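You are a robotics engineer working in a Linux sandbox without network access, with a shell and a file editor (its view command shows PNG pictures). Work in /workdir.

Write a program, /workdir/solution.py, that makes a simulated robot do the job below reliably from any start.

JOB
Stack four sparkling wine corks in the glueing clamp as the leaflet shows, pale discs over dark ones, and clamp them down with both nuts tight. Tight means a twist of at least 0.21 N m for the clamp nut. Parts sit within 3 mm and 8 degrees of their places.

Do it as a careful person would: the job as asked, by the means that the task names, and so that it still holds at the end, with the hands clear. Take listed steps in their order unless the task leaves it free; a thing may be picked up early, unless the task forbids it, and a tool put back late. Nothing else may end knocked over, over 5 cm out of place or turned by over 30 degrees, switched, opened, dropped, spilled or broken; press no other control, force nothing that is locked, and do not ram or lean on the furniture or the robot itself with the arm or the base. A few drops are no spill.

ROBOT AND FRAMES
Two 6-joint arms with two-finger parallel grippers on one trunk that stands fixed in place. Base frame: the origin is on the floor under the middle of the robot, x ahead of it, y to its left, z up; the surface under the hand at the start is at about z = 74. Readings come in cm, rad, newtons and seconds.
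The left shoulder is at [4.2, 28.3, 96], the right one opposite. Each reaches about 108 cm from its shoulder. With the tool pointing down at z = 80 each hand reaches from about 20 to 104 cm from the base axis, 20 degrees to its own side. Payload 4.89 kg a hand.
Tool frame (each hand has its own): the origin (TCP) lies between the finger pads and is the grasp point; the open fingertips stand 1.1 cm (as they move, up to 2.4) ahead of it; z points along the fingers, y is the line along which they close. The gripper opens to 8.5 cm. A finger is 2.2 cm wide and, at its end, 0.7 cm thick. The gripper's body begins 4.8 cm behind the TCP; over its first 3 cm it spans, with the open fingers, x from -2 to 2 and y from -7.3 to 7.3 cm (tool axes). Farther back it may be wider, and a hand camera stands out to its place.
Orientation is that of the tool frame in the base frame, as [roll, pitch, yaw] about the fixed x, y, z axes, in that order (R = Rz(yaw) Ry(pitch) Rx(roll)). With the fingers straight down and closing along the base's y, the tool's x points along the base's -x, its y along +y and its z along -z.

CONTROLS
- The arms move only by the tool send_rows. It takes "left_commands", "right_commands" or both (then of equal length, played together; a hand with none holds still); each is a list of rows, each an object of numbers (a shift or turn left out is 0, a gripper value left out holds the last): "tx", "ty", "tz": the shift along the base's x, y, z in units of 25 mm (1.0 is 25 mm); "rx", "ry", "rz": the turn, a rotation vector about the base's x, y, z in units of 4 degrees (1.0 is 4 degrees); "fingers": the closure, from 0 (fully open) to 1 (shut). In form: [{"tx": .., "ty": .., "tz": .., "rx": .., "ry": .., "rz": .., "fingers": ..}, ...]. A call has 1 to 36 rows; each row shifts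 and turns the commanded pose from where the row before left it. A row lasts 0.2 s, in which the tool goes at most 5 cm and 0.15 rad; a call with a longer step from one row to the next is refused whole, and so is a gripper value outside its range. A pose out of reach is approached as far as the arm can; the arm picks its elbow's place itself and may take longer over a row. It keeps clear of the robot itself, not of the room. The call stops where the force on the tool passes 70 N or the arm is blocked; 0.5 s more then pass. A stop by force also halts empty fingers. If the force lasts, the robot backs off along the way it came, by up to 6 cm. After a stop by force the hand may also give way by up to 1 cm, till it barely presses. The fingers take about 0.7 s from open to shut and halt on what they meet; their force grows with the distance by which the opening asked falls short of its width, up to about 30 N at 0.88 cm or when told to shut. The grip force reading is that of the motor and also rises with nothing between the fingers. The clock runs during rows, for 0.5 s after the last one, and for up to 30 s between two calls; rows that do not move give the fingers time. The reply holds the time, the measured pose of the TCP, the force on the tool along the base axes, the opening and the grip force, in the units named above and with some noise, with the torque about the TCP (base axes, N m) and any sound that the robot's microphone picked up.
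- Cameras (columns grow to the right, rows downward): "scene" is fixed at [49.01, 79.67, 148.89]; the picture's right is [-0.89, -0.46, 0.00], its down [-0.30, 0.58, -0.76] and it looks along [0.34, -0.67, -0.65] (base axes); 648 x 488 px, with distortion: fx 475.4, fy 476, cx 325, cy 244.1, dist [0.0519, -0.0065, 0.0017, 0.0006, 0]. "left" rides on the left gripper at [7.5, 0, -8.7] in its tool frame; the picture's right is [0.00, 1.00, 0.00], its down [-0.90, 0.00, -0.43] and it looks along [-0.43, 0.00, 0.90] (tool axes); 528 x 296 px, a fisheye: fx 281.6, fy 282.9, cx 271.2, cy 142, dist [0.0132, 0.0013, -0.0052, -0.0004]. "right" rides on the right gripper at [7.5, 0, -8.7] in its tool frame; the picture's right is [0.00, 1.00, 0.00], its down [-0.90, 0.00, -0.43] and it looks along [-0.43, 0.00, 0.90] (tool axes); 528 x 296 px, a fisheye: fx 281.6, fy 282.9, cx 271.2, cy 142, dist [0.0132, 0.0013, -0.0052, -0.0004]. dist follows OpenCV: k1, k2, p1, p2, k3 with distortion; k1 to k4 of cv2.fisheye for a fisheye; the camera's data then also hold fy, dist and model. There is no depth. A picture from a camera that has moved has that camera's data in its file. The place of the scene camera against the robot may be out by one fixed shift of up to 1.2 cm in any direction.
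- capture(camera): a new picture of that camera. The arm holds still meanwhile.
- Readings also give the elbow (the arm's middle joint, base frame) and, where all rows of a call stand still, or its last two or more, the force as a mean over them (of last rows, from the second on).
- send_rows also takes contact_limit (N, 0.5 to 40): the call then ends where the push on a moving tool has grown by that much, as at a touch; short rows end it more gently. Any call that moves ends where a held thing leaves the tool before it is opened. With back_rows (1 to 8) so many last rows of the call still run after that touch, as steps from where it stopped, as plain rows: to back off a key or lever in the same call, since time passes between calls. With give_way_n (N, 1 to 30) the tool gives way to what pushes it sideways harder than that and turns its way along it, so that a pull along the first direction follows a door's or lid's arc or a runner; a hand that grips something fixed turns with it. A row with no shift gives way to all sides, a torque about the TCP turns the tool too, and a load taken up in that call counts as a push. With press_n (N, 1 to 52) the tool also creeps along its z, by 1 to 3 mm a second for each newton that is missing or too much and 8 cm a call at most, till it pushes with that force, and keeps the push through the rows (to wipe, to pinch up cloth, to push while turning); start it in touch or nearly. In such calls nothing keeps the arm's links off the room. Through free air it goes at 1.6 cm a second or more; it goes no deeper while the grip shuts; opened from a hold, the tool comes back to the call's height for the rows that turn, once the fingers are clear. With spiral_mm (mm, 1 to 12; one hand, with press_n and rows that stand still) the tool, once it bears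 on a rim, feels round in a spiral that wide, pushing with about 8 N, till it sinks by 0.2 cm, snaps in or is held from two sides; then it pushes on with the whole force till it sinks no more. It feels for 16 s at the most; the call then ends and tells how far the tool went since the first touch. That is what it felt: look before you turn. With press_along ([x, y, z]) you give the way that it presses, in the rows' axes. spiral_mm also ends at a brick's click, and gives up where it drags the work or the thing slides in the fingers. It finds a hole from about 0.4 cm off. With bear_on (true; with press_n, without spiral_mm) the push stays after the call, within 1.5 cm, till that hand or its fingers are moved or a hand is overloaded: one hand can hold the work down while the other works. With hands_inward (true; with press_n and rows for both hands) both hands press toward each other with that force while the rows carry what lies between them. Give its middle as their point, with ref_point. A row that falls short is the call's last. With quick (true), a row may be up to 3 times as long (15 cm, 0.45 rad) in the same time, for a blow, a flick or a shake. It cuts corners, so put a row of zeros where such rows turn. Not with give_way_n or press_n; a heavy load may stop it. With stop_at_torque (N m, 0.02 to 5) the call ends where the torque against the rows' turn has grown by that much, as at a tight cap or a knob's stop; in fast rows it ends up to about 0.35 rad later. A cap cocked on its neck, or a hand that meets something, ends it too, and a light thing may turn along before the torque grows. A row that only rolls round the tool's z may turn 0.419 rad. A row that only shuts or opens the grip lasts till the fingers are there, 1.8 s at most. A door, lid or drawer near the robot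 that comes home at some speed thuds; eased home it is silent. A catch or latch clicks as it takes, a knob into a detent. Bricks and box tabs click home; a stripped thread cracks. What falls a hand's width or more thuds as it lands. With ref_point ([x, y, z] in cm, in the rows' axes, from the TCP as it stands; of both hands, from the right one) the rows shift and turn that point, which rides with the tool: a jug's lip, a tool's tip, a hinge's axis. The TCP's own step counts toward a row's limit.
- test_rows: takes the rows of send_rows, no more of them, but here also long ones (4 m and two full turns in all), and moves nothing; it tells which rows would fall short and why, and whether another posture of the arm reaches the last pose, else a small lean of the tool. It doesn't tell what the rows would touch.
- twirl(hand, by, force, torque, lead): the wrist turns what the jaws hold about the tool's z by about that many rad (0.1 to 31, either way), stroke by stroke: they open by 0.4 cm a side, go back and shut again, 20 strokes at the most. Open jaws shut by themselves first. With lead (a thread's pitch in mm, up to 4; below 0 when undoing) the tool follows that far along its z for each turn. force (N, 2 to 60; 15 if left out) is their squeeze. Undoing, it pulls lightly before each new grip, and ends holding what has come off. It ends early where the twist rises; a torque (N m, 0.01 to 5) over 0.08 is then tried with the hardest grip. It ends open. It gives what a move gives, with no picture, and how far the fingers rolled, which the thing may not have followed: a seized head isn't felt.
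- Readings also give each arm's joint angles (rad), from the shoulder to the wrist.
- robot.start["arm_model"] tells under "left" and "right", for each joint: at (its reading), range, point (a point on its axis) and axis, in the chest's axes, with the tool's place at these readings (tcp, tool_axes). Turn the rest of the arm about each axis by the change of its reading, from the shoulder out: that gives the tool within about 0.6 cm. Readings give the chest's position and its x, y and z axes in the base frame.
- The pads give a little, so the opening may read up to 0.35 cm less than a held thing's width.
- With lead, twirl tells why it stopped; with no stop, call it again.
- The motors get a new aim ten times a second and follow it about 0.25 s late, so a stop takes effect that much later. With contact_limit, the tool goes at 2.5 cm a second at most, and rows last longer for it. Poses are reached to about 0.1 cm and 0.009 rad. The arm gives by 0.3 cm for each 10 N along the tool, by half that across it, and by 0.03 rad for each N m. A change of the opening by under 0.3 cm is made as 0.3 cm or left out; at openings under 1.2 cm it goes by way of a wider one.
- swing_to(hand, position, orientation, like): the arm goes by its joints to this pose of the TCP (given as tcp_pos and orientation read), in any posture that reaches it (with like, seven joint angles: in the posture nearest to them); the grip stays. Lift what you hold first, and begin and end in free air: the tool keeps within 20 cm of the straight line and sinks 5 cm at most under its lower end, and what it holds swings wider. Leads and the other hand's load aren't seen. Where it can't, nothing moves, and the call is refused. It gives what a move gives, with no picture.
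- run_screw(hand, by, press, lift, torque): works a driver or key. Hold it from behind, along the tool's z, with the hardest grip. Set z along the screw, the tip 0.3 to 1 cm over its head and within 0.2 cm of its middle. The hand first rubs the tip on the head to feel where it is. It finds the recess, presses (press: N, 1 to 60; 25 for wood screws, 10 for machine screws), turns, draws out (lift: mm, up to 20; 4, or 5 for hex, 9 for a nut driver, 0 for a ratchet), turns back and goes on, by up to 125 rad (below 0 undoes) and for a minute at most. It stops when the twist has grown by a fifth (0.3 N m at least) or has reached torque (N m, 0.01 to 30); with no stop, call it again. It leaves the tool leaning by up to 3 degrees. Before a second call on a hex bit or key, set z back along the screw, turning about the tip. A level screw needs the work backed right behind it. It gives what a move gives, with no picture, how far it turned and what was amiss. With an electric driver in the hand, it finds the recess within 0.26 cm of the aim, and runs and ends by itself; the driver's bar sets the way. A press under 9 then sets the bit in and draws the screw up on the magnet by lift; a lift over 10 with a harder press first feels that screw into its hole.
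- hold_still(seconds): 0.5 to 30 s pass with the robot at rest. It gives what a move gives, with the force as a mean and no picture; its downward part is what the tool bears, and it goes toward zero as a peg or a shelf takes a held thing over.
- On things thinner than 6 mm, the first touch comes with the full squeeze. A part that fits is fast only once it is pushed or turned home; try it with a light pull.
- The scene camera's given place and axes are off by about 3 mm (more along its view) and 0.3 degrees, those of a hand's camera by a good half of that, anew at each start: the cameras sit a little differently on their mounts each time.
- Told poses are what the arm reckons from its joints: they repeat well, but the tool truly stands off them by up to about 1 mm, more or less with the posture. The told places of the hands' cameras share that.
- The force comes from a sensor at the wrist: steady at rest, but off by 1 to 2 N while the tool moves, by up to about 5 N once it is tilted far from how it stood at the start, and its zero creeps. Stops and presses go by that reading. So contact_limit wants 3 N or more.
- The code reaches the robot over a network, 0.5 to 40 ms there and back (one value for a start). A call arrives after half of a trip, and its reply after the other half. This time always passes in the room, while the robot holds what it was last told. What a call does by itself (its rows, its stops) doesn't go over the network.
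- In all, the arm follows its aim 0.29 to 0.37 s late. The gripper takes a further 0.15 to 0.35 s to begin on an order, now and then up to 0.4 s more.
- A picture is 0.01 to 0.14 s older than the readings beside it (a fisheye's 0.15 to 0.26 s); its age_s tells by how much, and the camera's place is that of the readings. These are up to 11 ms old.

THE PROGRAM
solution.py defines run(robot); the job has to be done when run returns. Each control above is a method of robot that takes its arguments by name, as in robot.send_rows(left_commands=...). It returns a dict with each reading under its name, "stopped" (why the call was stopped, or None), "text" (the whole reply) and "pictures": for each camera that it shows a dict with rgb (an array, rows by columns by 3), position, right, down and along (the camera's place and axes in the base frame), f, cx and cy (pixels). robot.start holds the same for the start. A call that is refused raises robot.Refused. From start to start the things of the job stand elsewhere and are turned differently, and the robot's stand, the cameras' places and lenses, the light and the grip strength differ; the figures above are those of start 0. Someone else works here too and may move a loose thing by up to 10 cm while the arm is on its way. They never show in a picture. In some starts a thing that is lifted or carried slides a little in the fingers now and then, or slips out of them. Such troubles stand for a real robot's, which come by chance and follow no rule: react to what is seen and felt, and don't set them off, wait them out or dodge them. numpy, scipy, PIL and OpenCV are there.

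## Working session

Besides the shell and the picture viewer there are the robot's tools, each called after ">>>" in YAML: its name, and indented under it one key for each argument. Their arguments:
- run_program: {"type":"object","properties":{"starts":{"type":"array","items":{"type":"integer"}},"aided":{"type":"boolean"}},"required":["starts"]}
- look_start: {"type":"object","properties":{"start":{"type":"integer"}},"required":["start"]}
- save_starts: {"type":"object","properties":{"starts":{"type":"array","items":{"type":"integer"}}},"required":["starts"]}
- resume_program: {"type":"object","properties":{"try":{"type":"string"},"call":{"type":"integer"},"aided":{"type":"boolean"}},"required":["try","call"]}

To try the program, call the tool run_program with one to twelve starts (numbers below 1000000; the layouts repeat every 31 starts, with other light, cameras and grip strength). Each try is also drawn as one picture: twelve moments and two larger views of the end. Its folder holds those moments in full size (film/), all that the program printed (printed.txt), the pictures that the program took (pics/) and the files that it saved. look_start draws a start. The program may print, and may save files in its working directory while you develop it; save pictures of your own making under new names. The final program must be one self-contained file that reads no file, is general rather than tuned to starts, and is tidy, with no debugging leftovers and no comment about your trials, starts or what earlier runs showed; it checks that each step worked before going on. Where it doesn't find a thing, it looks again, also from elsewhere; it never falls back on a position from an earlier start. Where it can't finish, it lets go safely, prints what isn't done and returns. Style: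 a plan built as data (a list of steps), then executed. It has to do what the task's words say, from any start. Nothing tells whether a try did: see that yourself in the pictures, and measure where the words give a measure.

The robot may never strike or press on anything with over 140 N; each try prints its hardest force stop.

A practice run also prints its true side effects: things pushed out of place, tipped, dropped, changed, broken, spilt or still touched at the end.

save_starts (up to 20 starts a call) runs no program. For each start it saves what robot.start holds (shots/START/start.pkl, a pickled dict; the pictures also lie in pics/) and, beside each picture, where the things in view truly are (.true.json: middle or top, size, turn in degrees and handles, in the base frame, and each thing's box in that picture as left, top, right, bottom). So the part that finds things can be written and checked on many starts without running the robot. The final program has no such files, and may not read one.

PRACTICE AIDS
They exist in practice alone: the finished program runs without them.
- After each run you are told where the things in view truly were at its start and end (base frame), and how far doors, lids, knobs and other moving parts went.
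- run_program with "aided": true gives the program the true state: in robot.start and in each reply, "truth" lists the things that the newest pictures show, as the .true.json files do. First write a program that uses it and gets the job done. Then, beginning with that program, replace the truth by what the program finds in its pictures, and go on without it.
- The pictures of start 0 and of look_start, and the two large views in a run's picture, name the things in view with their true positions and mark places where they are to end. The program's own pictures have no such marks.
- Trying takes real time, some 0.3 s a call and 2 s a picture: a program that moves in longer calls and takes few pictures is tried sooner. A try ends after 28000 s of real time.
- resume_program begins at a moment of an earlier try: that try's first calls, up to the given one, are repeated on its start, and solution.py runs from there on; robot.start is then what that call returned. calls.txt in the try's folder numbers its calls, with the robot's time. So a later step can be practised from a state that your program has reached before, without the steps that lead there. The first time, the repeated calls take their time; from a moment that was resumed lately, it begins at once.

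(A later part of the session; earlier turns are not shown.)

```bash
cd /workdir && cat src/d_fit.py src/e_survey.py
```

```text
# ---------------------------------------------------------------- fitting shapes to edges

# The change of colour from a thing to the table round it: at its upper edges, and at its foot.
CONTRAST = {"base": ([0.0, -1.0, 1.0], [0.3, 0.6, 0.1]), "bar": ([-0.7, 0.0, 0.7], [-0.7, 0.0, 0.7])}


def support(view, thing, shifts):
    """For each shift of the thing, how well its edges show in the picture, from 0 to 1."""
    points, directions = thing.edges(view.origin)
    normals = view.normals(points, directions)
    pixels = view.project(points + at_height(shifts, 0.0)[:, None])
    across = np.linalg.norm(view.slope(pixels, normals), axis=-1)
    along = np.linalg.norm(view.slope(pixels, normals[:, ::-1] * [1, -1]), axis=-1)
    strength = np.maximum(across - 1.5 * along, 0.0)
    clear = view.read(view.clear, pixels) > 0.99
    return (clear * strength / (strength + 0.15)).sum(1) / np.maximum(clear.sum(1), 0.7 * len(points))


def trace(view, thing, reach):
    """Finds the thing's edges within so many pixels: their pixels, normals and weights."""
    points, directions = thing.edges(view.origin)
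    normals = view.normals(points, directions)
    steps = np.arange(-reach, reach + 0.1, 0.25)
    pixels = view.project(points)[:, None] + steps[:, None] * normals[:, None]
    slope = view.slope(pixels, normals[:, None])
    if thing.kind in CONTRAST:
        strength = (slope * np.where(points[:, None, 2:] > thing.foot, *CONTRAST[thing.kind])).sum(-1)
    else:
        strength = np.linalg.norm(slope, axis=-1)
    best, rows = strength.argmax(1), np.arange(len(points))
    peak = strength[rows, best]
    crest = np.maximum(strength - 0.7 * peak[:, None], 0.0) * (np.abs(steps - steps[best, None]) <= 1.5)
    found = (crest[..., None] * pixels).sum(1) / (crest.sum(1)[:, None] + 1e-9)
    clear = view.read(view.clear, pixels).min(1) > 0.99
    weights = ramp(peak, 0.06, 0.25) * clear * (best > 0) * (best < len(steps) - 1)
    return points, found, normals, weights, clear


def gaps(view, thing, traced, change):
    """How many pixels the traced edges lie off those of the thing, were it shifted and turned so."""
    points, found, normals = traced[:3]
    offset, (cosine, sine) = points[:, :2] - thing.xy, heading(change[2])
    moved = at_height(thing.xy + change[:2] + offset @ [[cosine, sine], [-sine, cosine]], points[:, 2])
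    return ((view.project(moved) - found) * normals).sum(-1)


def adjust(views, things, reaches, leeway, mount_error=None):
    """Moves the things onto their edges in the views, and with a mount error to begin with, fits that too.

    Returns the things, the share of their visible edges that agree in the worst view, and the mount error.
    """
    count = len(things)
    spread = np.concatenate([np.tile([leeway, leeway, 3 * leeway], count), [0.5], [0.15] * 3, [0.003] * 3])
    extra = [0.0] if mount_error is None else [0.0, *mount_error]
    for reach in reaches:
        traces = [(view, i, trace(view, things[i], reach)) for view in views for i in range(count)]

        def misfits(change):
            for view in views if mount_error is not None else ():
                view.mount(change[-6:])
            return [gaps(view, things[i], traced, change[3 * i:3 * i + 3]) + change[3 * count]
                    for view, i, traced in traces]

        weights, clear = (np.concatenate([traced[i] for _, _, traced in traces]) for i in (3, 4))
        shown_in = np.concatenate([[views.index(view)] * len(traced[0]) for view, _, traced in traces])
        change = optimize.least_squares(
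            lambda x: np.concatenate([np.concatenate(misfits(x)) * weights, 0.3 * x / spread[:len(x)]]),
            np.concatenate([np.zeros(3 * count), extra]), loss="soft_l1", f_scale=0.4, x_scale="jac",
            ftol=1e-4, max_nfev=20).x
        agreeing = (np.abs(np.concatenate(misfits(change))) < 1.0) & (weights > 0.3)
        share = (np.bincount(shown_in, agreeing) / np.maximum(np.bincount(shown_in, clear), 20)).min()
        things = [thing.moved(change[3 * i:3 * i + 3]) for i, thing in enumerate(things)]
        extra = change[3 * count:]
    return things, share, extra[1:]


def fit(views, thing, reaches, leeway=3.0):
    """The thing moved onto its edges in the views, and the share of them that agree."""
    things, share, _ = adjust(views, [thing], reaches, leeway)
    return things[0], share


def search(views, part, within, step=0.125):
    """The best place for the part within so far of where it is thought to be, and its support."""
    shifts = square(within, step)
    scores, weight = np.zeros(shifts.shape[:2]), 1e-9
    for view in views:
        score = support(view, part, shifts.reshape(-1, 2)).reshape(scores.shape)
        if len(views) > 1:
            score = 0.2 * score + 0.8 * ndimage.maximum_filter(score, 3)
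        scores, weight = scores + view.detail(part.p) * score, weight + view.detail(part.p)
    best = np.unravel_index(scores.argmax(), scores.shape)
    return part.moved(shifts[best]), float(scores[best] / weight)


# ---------------------------------------------------------------- the table from above

CELL = 0.25
CORNER = np.array([52.0, -62.0])
GRID = CORNER + CELL * np.stack(np.meshgrid(np.arange(273), np.arange(545), indexing="ij"), -1)
FAR_ROWS = slice(-24, None)
TALL = TABLE + 60.0
LEAFLET_SLOPE = 4.0
COUNT = {"body": 4, "dark disc": 4, "pale disc": 4, "pad": 4, "nut": 2}

# For each kind's upper face, the bounds of its warmth, its greenness and the one less the other.
TINT_BOUNDS = {"body": ((0.06, 0.4), (-0.08, 0.09), (0.05, 0.4)),
               "dark disc": ((0.11, 0.4), (-0.1, 0.03), (0.2, 0.5)),
               "pale disc": ((0.01, 0.22), (-0.02, 0.07), (-0.02, 0.15)),
               "pad": ((-0.08, 0.14), (-0.1, 0.03), (-0.08, 0.22)),
               "nut": ((0.08, 0.7), (0.05, 0.3), (0.0, 0.5))}


def cells(xy):
    """The indices of the grid's cells nearest to these points."""
    index = np.rint((np.asarray(xy)[..., :2] - CORNER) / CELL).astype(int)
    return np.clip(index[..., 0], 0, GRID.shape[0] - 1), np.clip(index[..., 1], 0, GRID.shape[1] - 1)


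def round_kernel(radius):
    return (np.linalg.norm(square(radius, CELL), axis=-1) <= radius + 1e-6).astype(np.uint8)


def chart(views, heights):
    """The colours of the grid's cells at these heights, from the views that show them best."""
    points = at_height(GRID, heights)
    total, weight = 0.0, 0.0
    for view in views:
        colour, clear = view.colours(points)
        share = clear * view.detail(points) ** 2 * (1.05 - ramp(colour.max(-1), 235.0, 254.0))
        total, weight = total + colour * share[..., None], weight + share
    return ((total + 1.0) / (weight + 0.01)[..., None]).astype(np.float32)


def slab_likeness(colours):
    """How much each cell of a chart looks like each of the slabs, and like the bare table."""
    warmth, green, _ = tints(colours)
    blue = warmth < -0.04
    green -= np.median(green[blue])
    bare = ramp(warmth / np.median(warmth[blue]), 0.2, 0.5) * (1.0 - ramp(green, 0.04, 0.08))
    return {"base": ramp(green, 0.03, 0.08) * (1.0 - ramp(warmth, 0.14, 0.22)),
            "bar": ramp(warmth, 0.0, 0.08) * (1.0 - ramp(green, 0.1, 0.16)),
            "cork tray": ramp(warmth, 0.1, 0.2) * ramp(green, 0.06, 0.12),
            "disc tray": (1.0 - bare) * (1.0 - ramp(green, 0.02, 0.06))}, bare


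def match_slab(kind, likeness, bare):
    """The slab that covers the most of its colour and has the most bare table round it."""
    patch = square(17.0, 2 * CELL)
    best = (-1.0, None)
    for yaw in range(0, 180, 4):
        outside = Slab(kind, np.zeros(2), yaw).outside(patch)
        score = sum(cv2.filter2D(np.float32(image[::2, ::2]), -1, np.float32(mask / mask.sum()),
                                 borderType=cv2.BORDER_CONSTANT)
                    for image, mask in ((likeness, outside < 0), (bare, np.abs(outside - 1.0) < 0.7))) - 1.0
        place = np.unravel_index(score.argmax(), score.shape)
        best = max(best, (score[place], Slab(kind, GRID[::2, ::2][place], yaw)), key=lambda pair: pair[0])
    return best[1] if best[0] > 0.35 else None


def tint_match(views, part):
    """How well the colour of the part's upper face suits its kind, from 0 to 1.

    Glints only make it paler, so the view that shows it warmest counts.
    """
    face = part.on_axis(RIMS[part.kind][0][1]) + 0.95 * part.spokes(16)
    face = face if part.tilt < 60 else part.middle + at_height(circle(0.4, 16), 0.0)
    warmth, green, _ = max(tuple(np.median(tints(view.colours(face)[0]), axis=1)) for view in views)
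    bounded = zip((warmth, green, warmth - green), TINT_BOUNDS[part.kind])
    return max(1.0 - sum(max(low - value, value - high, 0.0) for value, (low, high) in bounded) / 0.08, 0.0)


def best_views(views, point, count):
    """The views that show the surroundings of this point best."""
    clear = [view for view in views if view.colours(point + at_height(circle(1.6, 8), 0.0))[1].mean() > 0.7]
    return sorted(clear, key=lambda view: -view.detail(point))[:count]


def identify(views, parts, within):
    """Of these ways for a part to lie, the one that suits the views best, and how sure that is."""
    rough = [search(views, part, within, 0.3) for part in parts]
    rough = sorted(rough, key=lambda pair: -pair[1] * tint_match(views, pair[0]))[:6]
    found = [search(views, fit(views, part, (4, 2))[0], 0.125) for part, _ in rough]
    return max(((part, sureness * tint_match(views, part)) for part, sureness in found),
               key=lambda pair: pair[1] + 0.03 * (not pair[0].tilt))


def features(colour):
    warmth, green, bright = tints(colour)
    return np.dstack([warmth, green, 0.25 * np.log(bright + 1.0)]).astype(np.float32)


def peaks(strength, least):
    """The cells where the strength has a peak, the highest first."""
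    found = (strength > least) & (strength == cv2.dilate(strength, round_kernel(1.5)))
    return GRID[found][np.argsort(-strength[found])]


def blobs(colour):
    """The cells where a patch of a part's size stands out from its surroundings."""
    radius = np.linalg.norm(square(2.5, CELL), axis=-1)
    inner, ring = radius < 1.3, (radius > 1.8) & (radius < 2.5)
    contrast = cv2.filter2D(features(colour), -1, np.float32(inner / inner.sum() - ring / ring.sum()))
    return peaks(np.linalg.norm(contrast, axis=-1), 0.025)


def changes(earlier_views, views):
    """The cells where a patch of a part's size differs from how it looked earlier from the same places."""
    points, total, weight = at_height(GRID, TABLE + 1.8), 0.0, 1e-3
    for earlier, view in zip(earlier_views, views):
        earlier.mount(view.mount_error)
        (before, was_clear), (now, clear) = earlier.colours(points), view.colours(points)
        before, now, clear = features(before), features(now), clear & was_clear
        now -= np.median((now - before)[clear], axis=0)
        beyond = now - np.clip(now, cv2.erode(before, None), cv2.dilate(before, None))
        share = clear * view.detail(points) ** 2
        total, weight = total + share * np.linalg.norm(beyond, axis=-1), weight + share
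    return peaks(cv2.GaussianBlur(np.float32(total / weight), (0, 0), 0.9 / CELL), 0.012)


class Bench:
    """What is known of the table and the things on it."""

    def __init__(self):
        self.slabs = {}
        self.parts = []
        self.doubted = []
        self.last_complete = [], []
        self.stacks = [[] for _ in CAGES]
        self.bar_on = False
        self.nuts_on = []
        self.rim = np.array([[60.0, -50.0], [98.0, 66.0]])
        self.fixed = np.where((GRID[..., 0] > 98.0) | (GRID[..., 1] < -50.0), TALL, STUD_TOP)

    @property
    def base(self):
        return self.slabs["base"]

    def wanted(self, kind):
        """How many parts of this kind are not in the clamp yet."""
        return COUNT[kind] - (len(self.nuts_on) if kind == "nut" else sum(kind in stack for stack in self.stacks))

    def mounted(self):
        """The things that are in the clamp."""
        things = [seated(self.base, kind, along) for along, stack in zip(CAGES, self.stacks) for kind in stack]
        return things + [seated(self.base, "bar", 0.0)] * self.bar_on

    def comb_places(self):
        """The places along the clamp, and the heights, above which nothing wide should sit."""
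        tops = [SEAT[stack[-1]] + RIMS[stack[-1]][0][1] if stack else SEAT["body"] for stack in self.stacks]
        places = [(along, SEAT["nut"] if self.bar_on else PIN_TOP - 0.4) for along in np.linspace(-8.4, 8.4, 7)]
        return places + [(along, top) for along, top in zip(CAGES, tops) if top < PIN_TOP - 0.5]

    def pedestals(self):
        if "disc tray" not in self.slabs:
            return np.zeros((0, 2))
        return self.slabs["disc tray"].point(np.repeat(CAGES, 2), np.tile([-3.2, 3.2], 4))

    def floor(self, kind, xy):
        """The height that a part of this kind stands on at these points."""
        floor = np.full(np.shape(xy)[:-1], TABLE)
        for slab in self.slabs.values():
            if slab.foot == TABLE:
                floor[slab.outside(xy) < -0.5] = CORK_TRAY_FLOOR if slab.kind == "cork tray" else slab.top
        for pedestal in self.pedestals() if "disc" in kind else ():
            floor[np.linalg.norm(xy - pedestal, axis=-1) < 1.3] = PEDESTAL_TOP
        return floor

    def survey(self, views):
        """Finds the table's edges and the things on it in these views; parts only where they are expected."""
        likeness, bare = slab_likeness(chart(views, TABLE + 0.8))
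        found = {kind: match_slab(kind, likeness[kind], bare) for kind in SLAB_SIZE}
        if self.bar_on:
            likeness = slab_likeness(chart(views, SEAT["nut"]))[0]["bar"]
            bar = match_slab("bar", likeness, 1.0 - likeness)
            found.update(bar=None, base=bar and replace(bar, kind="base"))
        known, self.slabs = self.slabs, {}
        for slab in filter(None, found.values()):
            slab.yaw += 180 * round((known.get(slab.kind, slab).yaw - slab.yaw) / 180)
            self.add(fit(best_views(views, at_height(slab.xy, TABLE), 3), slab, (6, 3, 2))[0])
        self.find_fixtures(bare > 0.5)
        self.parts = [part for part in self.upright_parts(views) if not known or self.knows(part)]
        if not self.missing():
            self.last_complete = views, [part.xy for part in self.parts]

    def find_fixtures(self, bare):
        """The table's edges, the rack beyond its right one and the tall things at its back."""
        for slab in self.slabs.values():
            bare = bare | (slab.outside(GRID) < 1.0)
        within = [np.flatnonzero(bare[part].mean(axis) > 0.6)[[0, -1]]
                  for part, axis in ((np.s_[:, 80:-80], 1), (np.s_[60:160], 0))]
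        self.rim = CORNER + CELL * np.array(within).T
        on_table = ((GRID > self.rim[0] + 1.0) & (GRID < [np.inf, self.rim[1, 1] - 1.0])).all(-1)
        covered = cv2.morphologyEx(np.uint8(~bare & on_table), cv2.MORPH_CLOSE, round_kernel(0.75))
        bulky = cv2.morphologyEx(covered, cv2.MORPH_OPEN, round_kernel(2.5))
        labels = ndimage.label(bulky)[0]
        tall = np.isin(labels, labels[FAR_ROWS]) & (labels > 0)
        depth = CELL * np.maximum.accumulate(cv2.dilate(np.uint8(tall), round_kernel(0.5)), axis=0).cumsum(0)
        self.fixed = np.where(GRID[..., 1] < self.rim[0, 1] - 0.5, TALL, TABLE + LEAFLET_SLOPE * depth)

    def may_lie(self, xy):
        """Whether a loose part could be at this point."""
        in_cage = "base" in self.slabs and min(distance(xy, cage) for cage in self.base.point(CAGES)) < 2.5
        on_table = self.rim[0, 0] < xy[0] and xy[1] < self.rim[1, 1] and self.fixed[cells(xy)] == TABLE
        return on_table and not in_cage

    def knows(self, part):
        return any(known.kind == part.kind and not known.tilt and distance(known.xy, part.xy) < 1.0
                   for known in self.parts)

    def expects(self, part):
        """Whether such a part was there before, or belongs on what it stands on."""
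        home = {"body": CORK_TRAY_FLOOR, "dark disc": PEDESTAL_TOP, "pale disc": PEDESTAL_TOP}.get(part.kind, TABLE)
        return self.knows(part) if self.parts else part.foot == home

    def candidates(self, views, kind):
        """All that looks like an upright part of this kind, each with its merit."""
        floor = self.floor(kind, GRID)
        for xy in filter(self.may_lie, blobs(chart(views, floor + RIMS[kind][0][1]))):
            part = Part(kind, at_height(xy, floor[cells(xy)]))
            near = best_views(views, part.p, 3)
            if near and tint_match(near, part):
                part, sureness = search(near, part, 1.75)
                sureness *= tint_match(near, part)
                if sureness > 0.4 and self.may_lie(part.xy):
                    yield sureness + 0.25 * self.expects(part), part

    def upright_parts(self, views):
        """Gives each part that is not in the clamp a place of its own, with the greatest merit in all."""
        found = [pair for kind in filter(self.wanted, COUNT) for pair in self.candidates(views, kind)]
        places = []
        for merit, part in sorted(found, key=lambda pair: -pair[0]):
            same = next((place for place in places if distance(part.xy, place[0][1].xy) < 2.5), None)
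            places.append([(merit, part)]) if same is None else same.append((merit, part))
        offers = [[next((pair for pair in place if pair[1].kind == kind), (0.0, None)) for place in places]
                  for kind in COUNT for _ in range(self.wanted(kind))]
        merits = np.array([[merit for merit, _ in row] for row in offers], ndmin=2)
        chosen = zip(*optimize.linear_sum_assignment(merits, maximize=True))
        return [offers[row][column][1] for row, column in chosen if merits[row, column]]

    def rest_poses(self, xy):
        """The ways in which a missing part can lie about here."""
        for kind in filter(COUNT.get, self.missing()):
            for floor in np.unique(self.floor(kind, xy + square(1.5, 0.5))):
                for tilt in (0,) if floor == PEDESTAL_TOP else (0, *REST_TILTS[kind]):
                    yaws = range(0, 180, 15) if tilt == 90 else range(0, 360, 20 if tilt > 90 else 30)
                    yield from (Part(kind, at_height(xy, floor), tilt, yaw) for yaw in (yaws if tilt % 180 else (0,)))

    def is_free(self, xy):
        return self.may_lie(xy) and all(distance(xy, part.xy) > 1.5 for part in self.parts)

    def has_room(self, part):
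        """Whether the part can lie so, for all the known parts and the pedestals."""
        least = 0.0 if part.foot == PEDESTAL_TOP else 0.8 if "disc" in part.kind else 1.8
        return self.is_free(part.xy) and all(distance(xy, part.xy) >= least for xy in self.pedestals())

    def suspects(self, views):
        """What may be a missing part, the likeliest first. It is where one was, or where none showed earlier."""
        earlier_views, places = self.last_complete
        found = []
        changed = [xy for xy in changes(earlier_views, views) if all(distance(xy, place) > 1.0 for place in places)]
        for xy in filter(self.is_free, places + changed):
            near, earlier = (best_views(some, at_height(xy, TABLE + 1.0), 3) for some in (views, earlier_views))
            if near:
                part, sureness = identify(near, self.rest_poses(xy), 1.5)
                fresh = any(distance(part.xy, place) < 3.0 for place in places)
                if sureness > max(0.3, 0.0 if fresh else search(earlier, part, 0.25)[1] + 0.08) and self.has_room(part):
                    found.append((sureness - 0.1 * sum(distance(place, part.xy) < 1.5 for place in self.doubted), part))
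        return [part for _, part in sorted(found, key=lambda pair: -pair[0])]

    def loose(self, kind):
        return [thing for thing in (*self.parts, *self.slabs.values()) if thing.kind == kind]

    def missing(self):
        """The kinds of which too few have been found."""
        needed = {**dict.fromkeys(SLAB_SIZE, 1), "bar": int(not self.bar_on)}
        needed.update({kind: self.wanted(kind) for kind in COUNT})
        return [kind for kind, count in needed.items() if len(self.loose(kind)) < count]

    def add(self, thing):
        if thing.kind in SLAB_SIZE:
            self.slabs[thing.kind] = thing
        else:
            self.parts.append(thing)

    def remove(self, thing):
        self.slabs.pop(thing.kind, None)
        self.parts = [part for part in self.parts if part is not thing]

    def installed(self, kind, along):
        if kind == "bar":
            self.bar_on = True
        elif kind == "nut":
            self.nuts_on.append(along)
        else:
            self.stacks[CAGES.index(along)].append(kind)
```

```bash
cd /workdir && cat src/f_reach.py src/g_hand.py
```

```text
# ---------------------------------------------------------------- reach and room

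WRIST_ASIDE = 13.35
WRIST_LINK = 10.0
LONGEST_SPAN = 80.6
WIDEST_ROLL = 162.0
LINK_RADIUS = 6.0

# The room that is kept beside things: as a rule, and where nothing else will do.
MARGINS = (0.4, 0.05)


def grown(heights, radius):
    """The heights spread out by about this radius."""
    steps = round(radius / CELL)
    corners = round(0.414 * steps)
    heights = cv2.dilate(heights, np.ones((2 * corners + 1, 2 * corners + 1), np.uint8))
    return cv2.dilate(heights, round_kernel(CELL), iterations=steps - corners)


class Relief:
    """The heights of all that stands on the table, but for the things, cages and studs left out."""

    def __init__(self, bench, without=(), margin=MARGINS[0]):
        self.heights, self.margin = bench.fixed.astype(np.float32), margin
        for slab in bench.slabs.values():
            if slab not in without:
                self.add_slab(slab)
        for xy in bench.pedestals():
            self.add_round(xy, PEDESTAL_RADIUS, PEDESTAL_TOP)
        for part in bench.parts:
            if part not in without:
                self.add_round(part.xy, max(distance(point, part.xy) for point in part.body()), part.top + 0.2)
        if "base" in bench.slabs and bench.base not in without:
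            self.add_clamp(bench, without)

    def add(self, xy, extent, outside, top):
        (x0, x1), (y0, y1) = cells([xy - extent - 1.0, xy + extent + 1.0])
        window = self.heights[x0:x1, y0:y1]
        np.maximum(window, np.where(outside(GRID[x0:x1, y0:y1]) < self.margin, top, TABLE), out=window)

    def add_round(self, xy, radius, top):
        self.add(xy, radius, lambda points: np.linalg.norm(points - xy, axis=-1) - radius, top)

    def add_slab(self, slab):
        extent = math.hypot(*slab.size[:2]) / 2
        if slab.kind == "cork tray":
            self.add(slab.xy, extent, slab.outside, CORK_TRAY_FLOOR)
            self.add(slab.xy, extent, lambda points: np.abs(slab.outside(points) + 0.5) - 0.5, slab.top)
        else:
            self.add(slab.xy, extent, slab.outside, slab.top)

    def add_clamp(self, bench, without):
        for along, stack in zip(CAGES, bench.stacks):
            if along not in without:
                for sign in itertools.product((-1, 1), repeat=2):
                    self.add_round(bench.base.point(*(np.multiply(sign, PIN_OFFSET) + [along, 0])), 0.2, PIN_TOP + 0.2)
                for kind in stack:
                    self.add_round(bench.base.point(along), GRIP[kind][0] / 2, SEAT[kind] + HEIGHT[kind])
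        for along in STUDS:
            if along not in without:
                self.add_round(bench.base.point(along), 1.5 if bench.bar_on else 0.4, STUD_TOP + 0.3)
        if bench.bar_on:
            self.add_slab(seated(bench.base, "bar", 0.0))

    def add_arm(self, arm, pose):
        for point in (*arm.links(pose), pose.p, (pose.p + pose.wrist) / 2, pose.p + pose.axes @ CAMERA_PLACE):
            self.add_round(point[:2], LINK_RADIUS, TALL)
        return self

    @cached_property
    def wide(self):
        """The heights with room to spare, for travelling."""
        return grown(self.heights, 1.0) + 0.8

    @cached_property
    def widest(self):
        """The heights that the middles of the arm's links must stay above."""
        return grown(self.heights, LINK_RADIUS) + LINK_RADIUS


def height_above(heights, points):
    return float((points[:, 2] - heights[cells(points)]).min())


@dataclass(eq=False)
class Arm:
    """The geometry of an arm; its wrist lies aside of its plane, toward the robot's middle."""
    shoulder: np.ndarray

    def facing(self, wrist):
        offset = wrist[:2] - self.shoulder[:2]
        return bearing(offset) + np.sign(self.shoulder[1]) * math.degrees(math.asin(WRIST_ASIDE / math.hypot(*offset)))

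    def links(self, pose):
        """Points in the wrist's three joints and in the forearm."""
        wrist = pose.wrist
        (x, y), (a, b, c) = heading(self.facing(wrist)), pose.axes[:, 2]
        second = wrist - WRIST_LINK * unit(np.array([-c * x, -c * y, a * x + b * y]))
        first = second + np.sign(self.shoulder[1]) * WRIST_ASIDE * np.array([-y, x, 0.0])
        return np.array([wrist, second, first, *(first + share * (self.shoulder - first) for share in (0.1, 0.2))])

    def roll(self, pose):
        """About how far the wrist is rolled from its middle position."""
        return wrap(pose.yaw - self.facing(pose.wrist))

    def unwound(self, pose):
        """The same pose, its yaw counted as the wrist has to roll to it."""
        return replace(pose, yaw=self.facing(pose.wrist) + self.roll(pose))

    def slack(self, pose):
        """How much longer the arm could stretch in this pose; below zero where it is out of reach."""
        wrist, second, first = self.links(pose)[:3]
        roll = math.degrees(math.acos(np.clip((second - wrist) @ pose.axes[:, 0] / WRIST_LINK, -1.0, 1.0)))
        return LONGEST_SPAN - float(np.linalg.norm(first - self.shoulder)) if roll < WIDEST_ROLL else -99.0

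    def room(self, pose, relief, shape, travelling=False):
        """How far the arm, with this shape on its tool, stays clear of things and of its limits."""
        room = min(self.slack(pose) + 0.6 * travelling, height_above(relief.widest, self.links(pose)))
        if room < -1.0:
            return room
        return min(room, height_above(relief.wide if travelling else relief.heights, pose.p + shape @ pose.axes.T))

    def drawn_in(self, pose, by):
        return pose.shifted(by * unit(self.shoulder[:2] - pose.wrist[:2]))

    def route(self, start, goal, relief, shape):
        """The corners of a clear and low way from one pose to the other."""
        start, goal = self.unwound(start), self.unwound(goal)
        least = min(0.0, *(self.room(pose, relief, shape, True) - 0.05 for pose in (start, goal)))
        detours = itertools.product((None, 0, 2, 4, 7, 10, 14), (0, 2, 4, 7, 14))
        for rise, draw in sorted(detours, key=lambda detour: (-1 if detour[0] is None else detour[0]) + detour[1]):
            ends = [pose if rise is None else pose.at(max(start.p[2], goal.p[2]) + rise) for pose in (start, goal)]
            corners = [start, *(self.drawn_in(pose, draw) for pose in ends), goal]
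            if all(self.room(pose, relief, shape, True) >= least
                   for a, b in zip(corners, corners[1:]) for pose in a.way_to(b, 1.5)):
                return [b for a, b in zip(corners, corners[1:]) if np.linalg.norm(b.p - a.p) > 0.01] or [goal]
        raise Trouble("there is no clear way for the hand")


# ---------------------------------------------------------------- moving the hands

MOST_ROWS = 36
ROW_SHIFT = 2.5
ROW_TURN = 4.0
STILL = {"tx": 0.0}


class Hand:
    """An arm with its gripper and camera. Both hands share the newest readings."""

    def __init__(self, robot, side, readings):
        self.robot, self.side, self.readings = robot, side, readings
        self.arm = Arm(np.add(robot.start["arm_model"][side]["point"][0], robot.start["chest position"]))
        self.mount_error = np.zeros(6)
        self.base = None
        self.held = None
        self.load = []
        self.offset = 0.0
        self.origin = None

    def reading(self, name):
        return np.array(self.readings[f"{self.side}_{name}"], float)

    @property
    def width(self):
        return float(self.reading("grip_width"))

    @property
    def axes(self):
        return Rotation.from_euler("xyz", self.reading("orientation")).as_matrix()

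    @property
    def pose(self):
        axes = self.axes
        yaw = bearing(axes[:, 1]) - 90
        lean = bearing([-axes[2, 2], axes[:2, 2] @ heading(yaw)])
        return self.arm.unwound(Pose(self.reading("tcp_pos"), yaw, lean))

    def shape(self, opening=None):
        """Points on the hand and its load, in the tool frame."""
        points = hand_points(round(min(self.width, FULL_OPENING) if opening is None else opening, 1))
        return np.concatenate([points, *self.load])

    def rows(self, way):
        """The rows that lead through these poses, from where the hand is."""
        rows, p, axes = [], self.reading("tcp_pos"), self.axes
        for pose in way:
            turn = Rotation.from_matrix(pose.axes @ axes.T).as_rotvec(degrees=True)
            values = [*(pose.p - p) / ROW_SHIFT, *turn / ROW_TURN]
            rows.append(dict(zip(("tx", "ty", "tz", "rx", "ry", "rz"), map(float, values))))
            p, axes = pose.p, pose.axes
        return rows

    def call(self, control, **arguments):
        """Calls a control of the robot and tells why it stopped, if it did."""
        self.readings.update(getattr(self.robot, control)(**arguments))
        stopped = self.readings["stopped"]
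        if stopped and "left the tool" in stopped:
            self.held, self.load = None, []
            raise Trouble("the part slipped out of the fingers")
        return stopped

    def send(self, rows, **options):
        for first in range(0, len(rows), MOST_ROWS):
            stopped = self.call("send_rows", **{f"{self.side}_commands": rows[first:first + MOST_ROWS]}, **options)
            if stopped:
                return stopped
        return None

    def move(self, *corners, opening=None):
        """Goes through these poses, pausing at each, and comes to rest in the last."""
        for ahead in (corners, corners[-1:]):
            way = [self.pose]
            for corner in ahead:
                way += way[-1].way_to(self.arm.unwound(corner), 4.0)
                way.append(way[-1])
            rows = self.rows(way[1:]) + [STILL]
            if opening is not None:
                rows[0]["fingers"] = 1.0 - opening / FULL_OPENING
            stopped = self.send(rows)
            off = np.linalg.norm(self.pose.p - way[-1].p)
            if stopped or not 0.4 < off < 2.0:
                break
        if stopped or off > 0.6:
            raise Trouble(f"the {self.side} hand did not arrive: {stopped or 'it fell short'}")

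    def travel(self, goal, relief, opening=None):
        shape = np.concatenate([self.shape(), self.shape(opening)])
        self.move(*self.arm.route(self.pose, goal, relief, shape), opening=opening)

    def lift(self, height):
        """Goes up till the fingertips and the load are above this height, straight as far as the arm reaches."""
        pose = self.pose
        goal = pose.shifted(z=height - (pose.p + self.shape() @ pose.axes.T)[:, 2].min())
        if goal.p[2] > pose.p[2]:
            self.send(self.rows(pose.way_to(goal, 4.0)))
            self.move(self.arm.drawn_in(goal, np.clip(0.5 - self.arm.slack(goal), 0.0, 4.0)))

    def feel(self, goal, straight):
        """Comes down to the pose, the last so much straight, till it meets something; tells how far short."""
        goal = self.arm.unwound(goal)
        corner = goal.at(min(goal.p[2] + straight, self.pose.p[2]))
        self.send(self.rows(self.pose.way_to(corner, 0.5) + corner.way_to(goal, 0.4)), contact_limit=6.0)
        return float(np.linalg.norm(self.pose.p - goal.p))

    def work_in(self, goal):
        """Feels round for the opening and presses on gently; tells how far the hand stays above the pose."""
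        self.send([STILL] * 3, press_n=8.0, press_along=[0.0, 0.0, -1.0], spiral_mm=3.5)
        return self.pose.p[2] - goal.p[2]

    def touch(self, pose, low, high):
        """The height, within these bounds, at which the shut fingertips touch what is under this pose."""
        above, below = (pose.at(height + tip_length(0.0)) for height in (high + 0.2, low - 0.2))
        self.move(above)
        self.send(self.rows(above.way_to(below, 0.08)), contact_limit=3.0)
        height = self.pose.p[2] - tip_length(0.0)
        self.move(above)
        return height

    def grip(self, width):
        self.send([{"fingers": float(np.clip(1.0 - width / FULL_OPENING, 0.0, 1.0))}])

    def hold(self, thing, pick):
        """Shuts the fingers on the thing, for which this pose was aimed at."""
        self.grip(0.0)
        if abs(self.width - grip_width(thing)) > (0.4 if thing.tilt else 0.16):
            raise Trouble(f"the fingers did not shut on the {thing.kind}")
        self.carry(thing)
        self.offset = (pick.p - self.pose.p)[:2] @ heading(pick.yaw)

    def carry(self, thing):
        self.held, self.load = thing, [(thing.body() - self.pose.p) @ self.pose.axes]

    def release(self, opening=None):
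        self.grip(opening or self.width + GRIP_PLAY)
        self.held, self.load = None, []

    def back_out(self):
        self.release(GAUGE_OPENING)
        self.lift(STUD_TOP + MOUTH_GAP)

    def rise(self, by):
        self.move(self.pose.shifted(z=by))

    def look(self, past=()):
        """A view from the hand's camera, which leaves out the hand itself and these things."""
        picture = self.robot.capture(camera=self.side)["pictures"][self.side]
        pose = self.pose
        outlines = [box_points([box], 1.5) for box in hand_boxes(min(self.width, FULL_OPENING)) if box[2][1] > -8.0]
        own = [pose.p + points @ pose.axes.T for points in outlines + self.load]
        return View(picture, own + [thing.body() for thing in past], self.mount_error)



def slide(hands, slab, goal):
    """The hands take the slab that they hold along the table."""
    count = 2 + math.ceil(max(distance(slab.point(along), goal.point(along)) for along in STUDS) / 0.8)
    commands = {}
    for hand in hands:
        pose = hand.pose
        way = [Pose(at_height(step.point(*slab.local(pose.p[:2])), pose.p[2]), pose.yaw + step.yaw - slab.yaw, pose.lean)
               for step in slab.way_to(goal, min(count, MOST_ROWS))]
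        commands[f"{hand.side}_commands"] = hand.rows(way)
    hands[0].call("send_rows", **commands)
```

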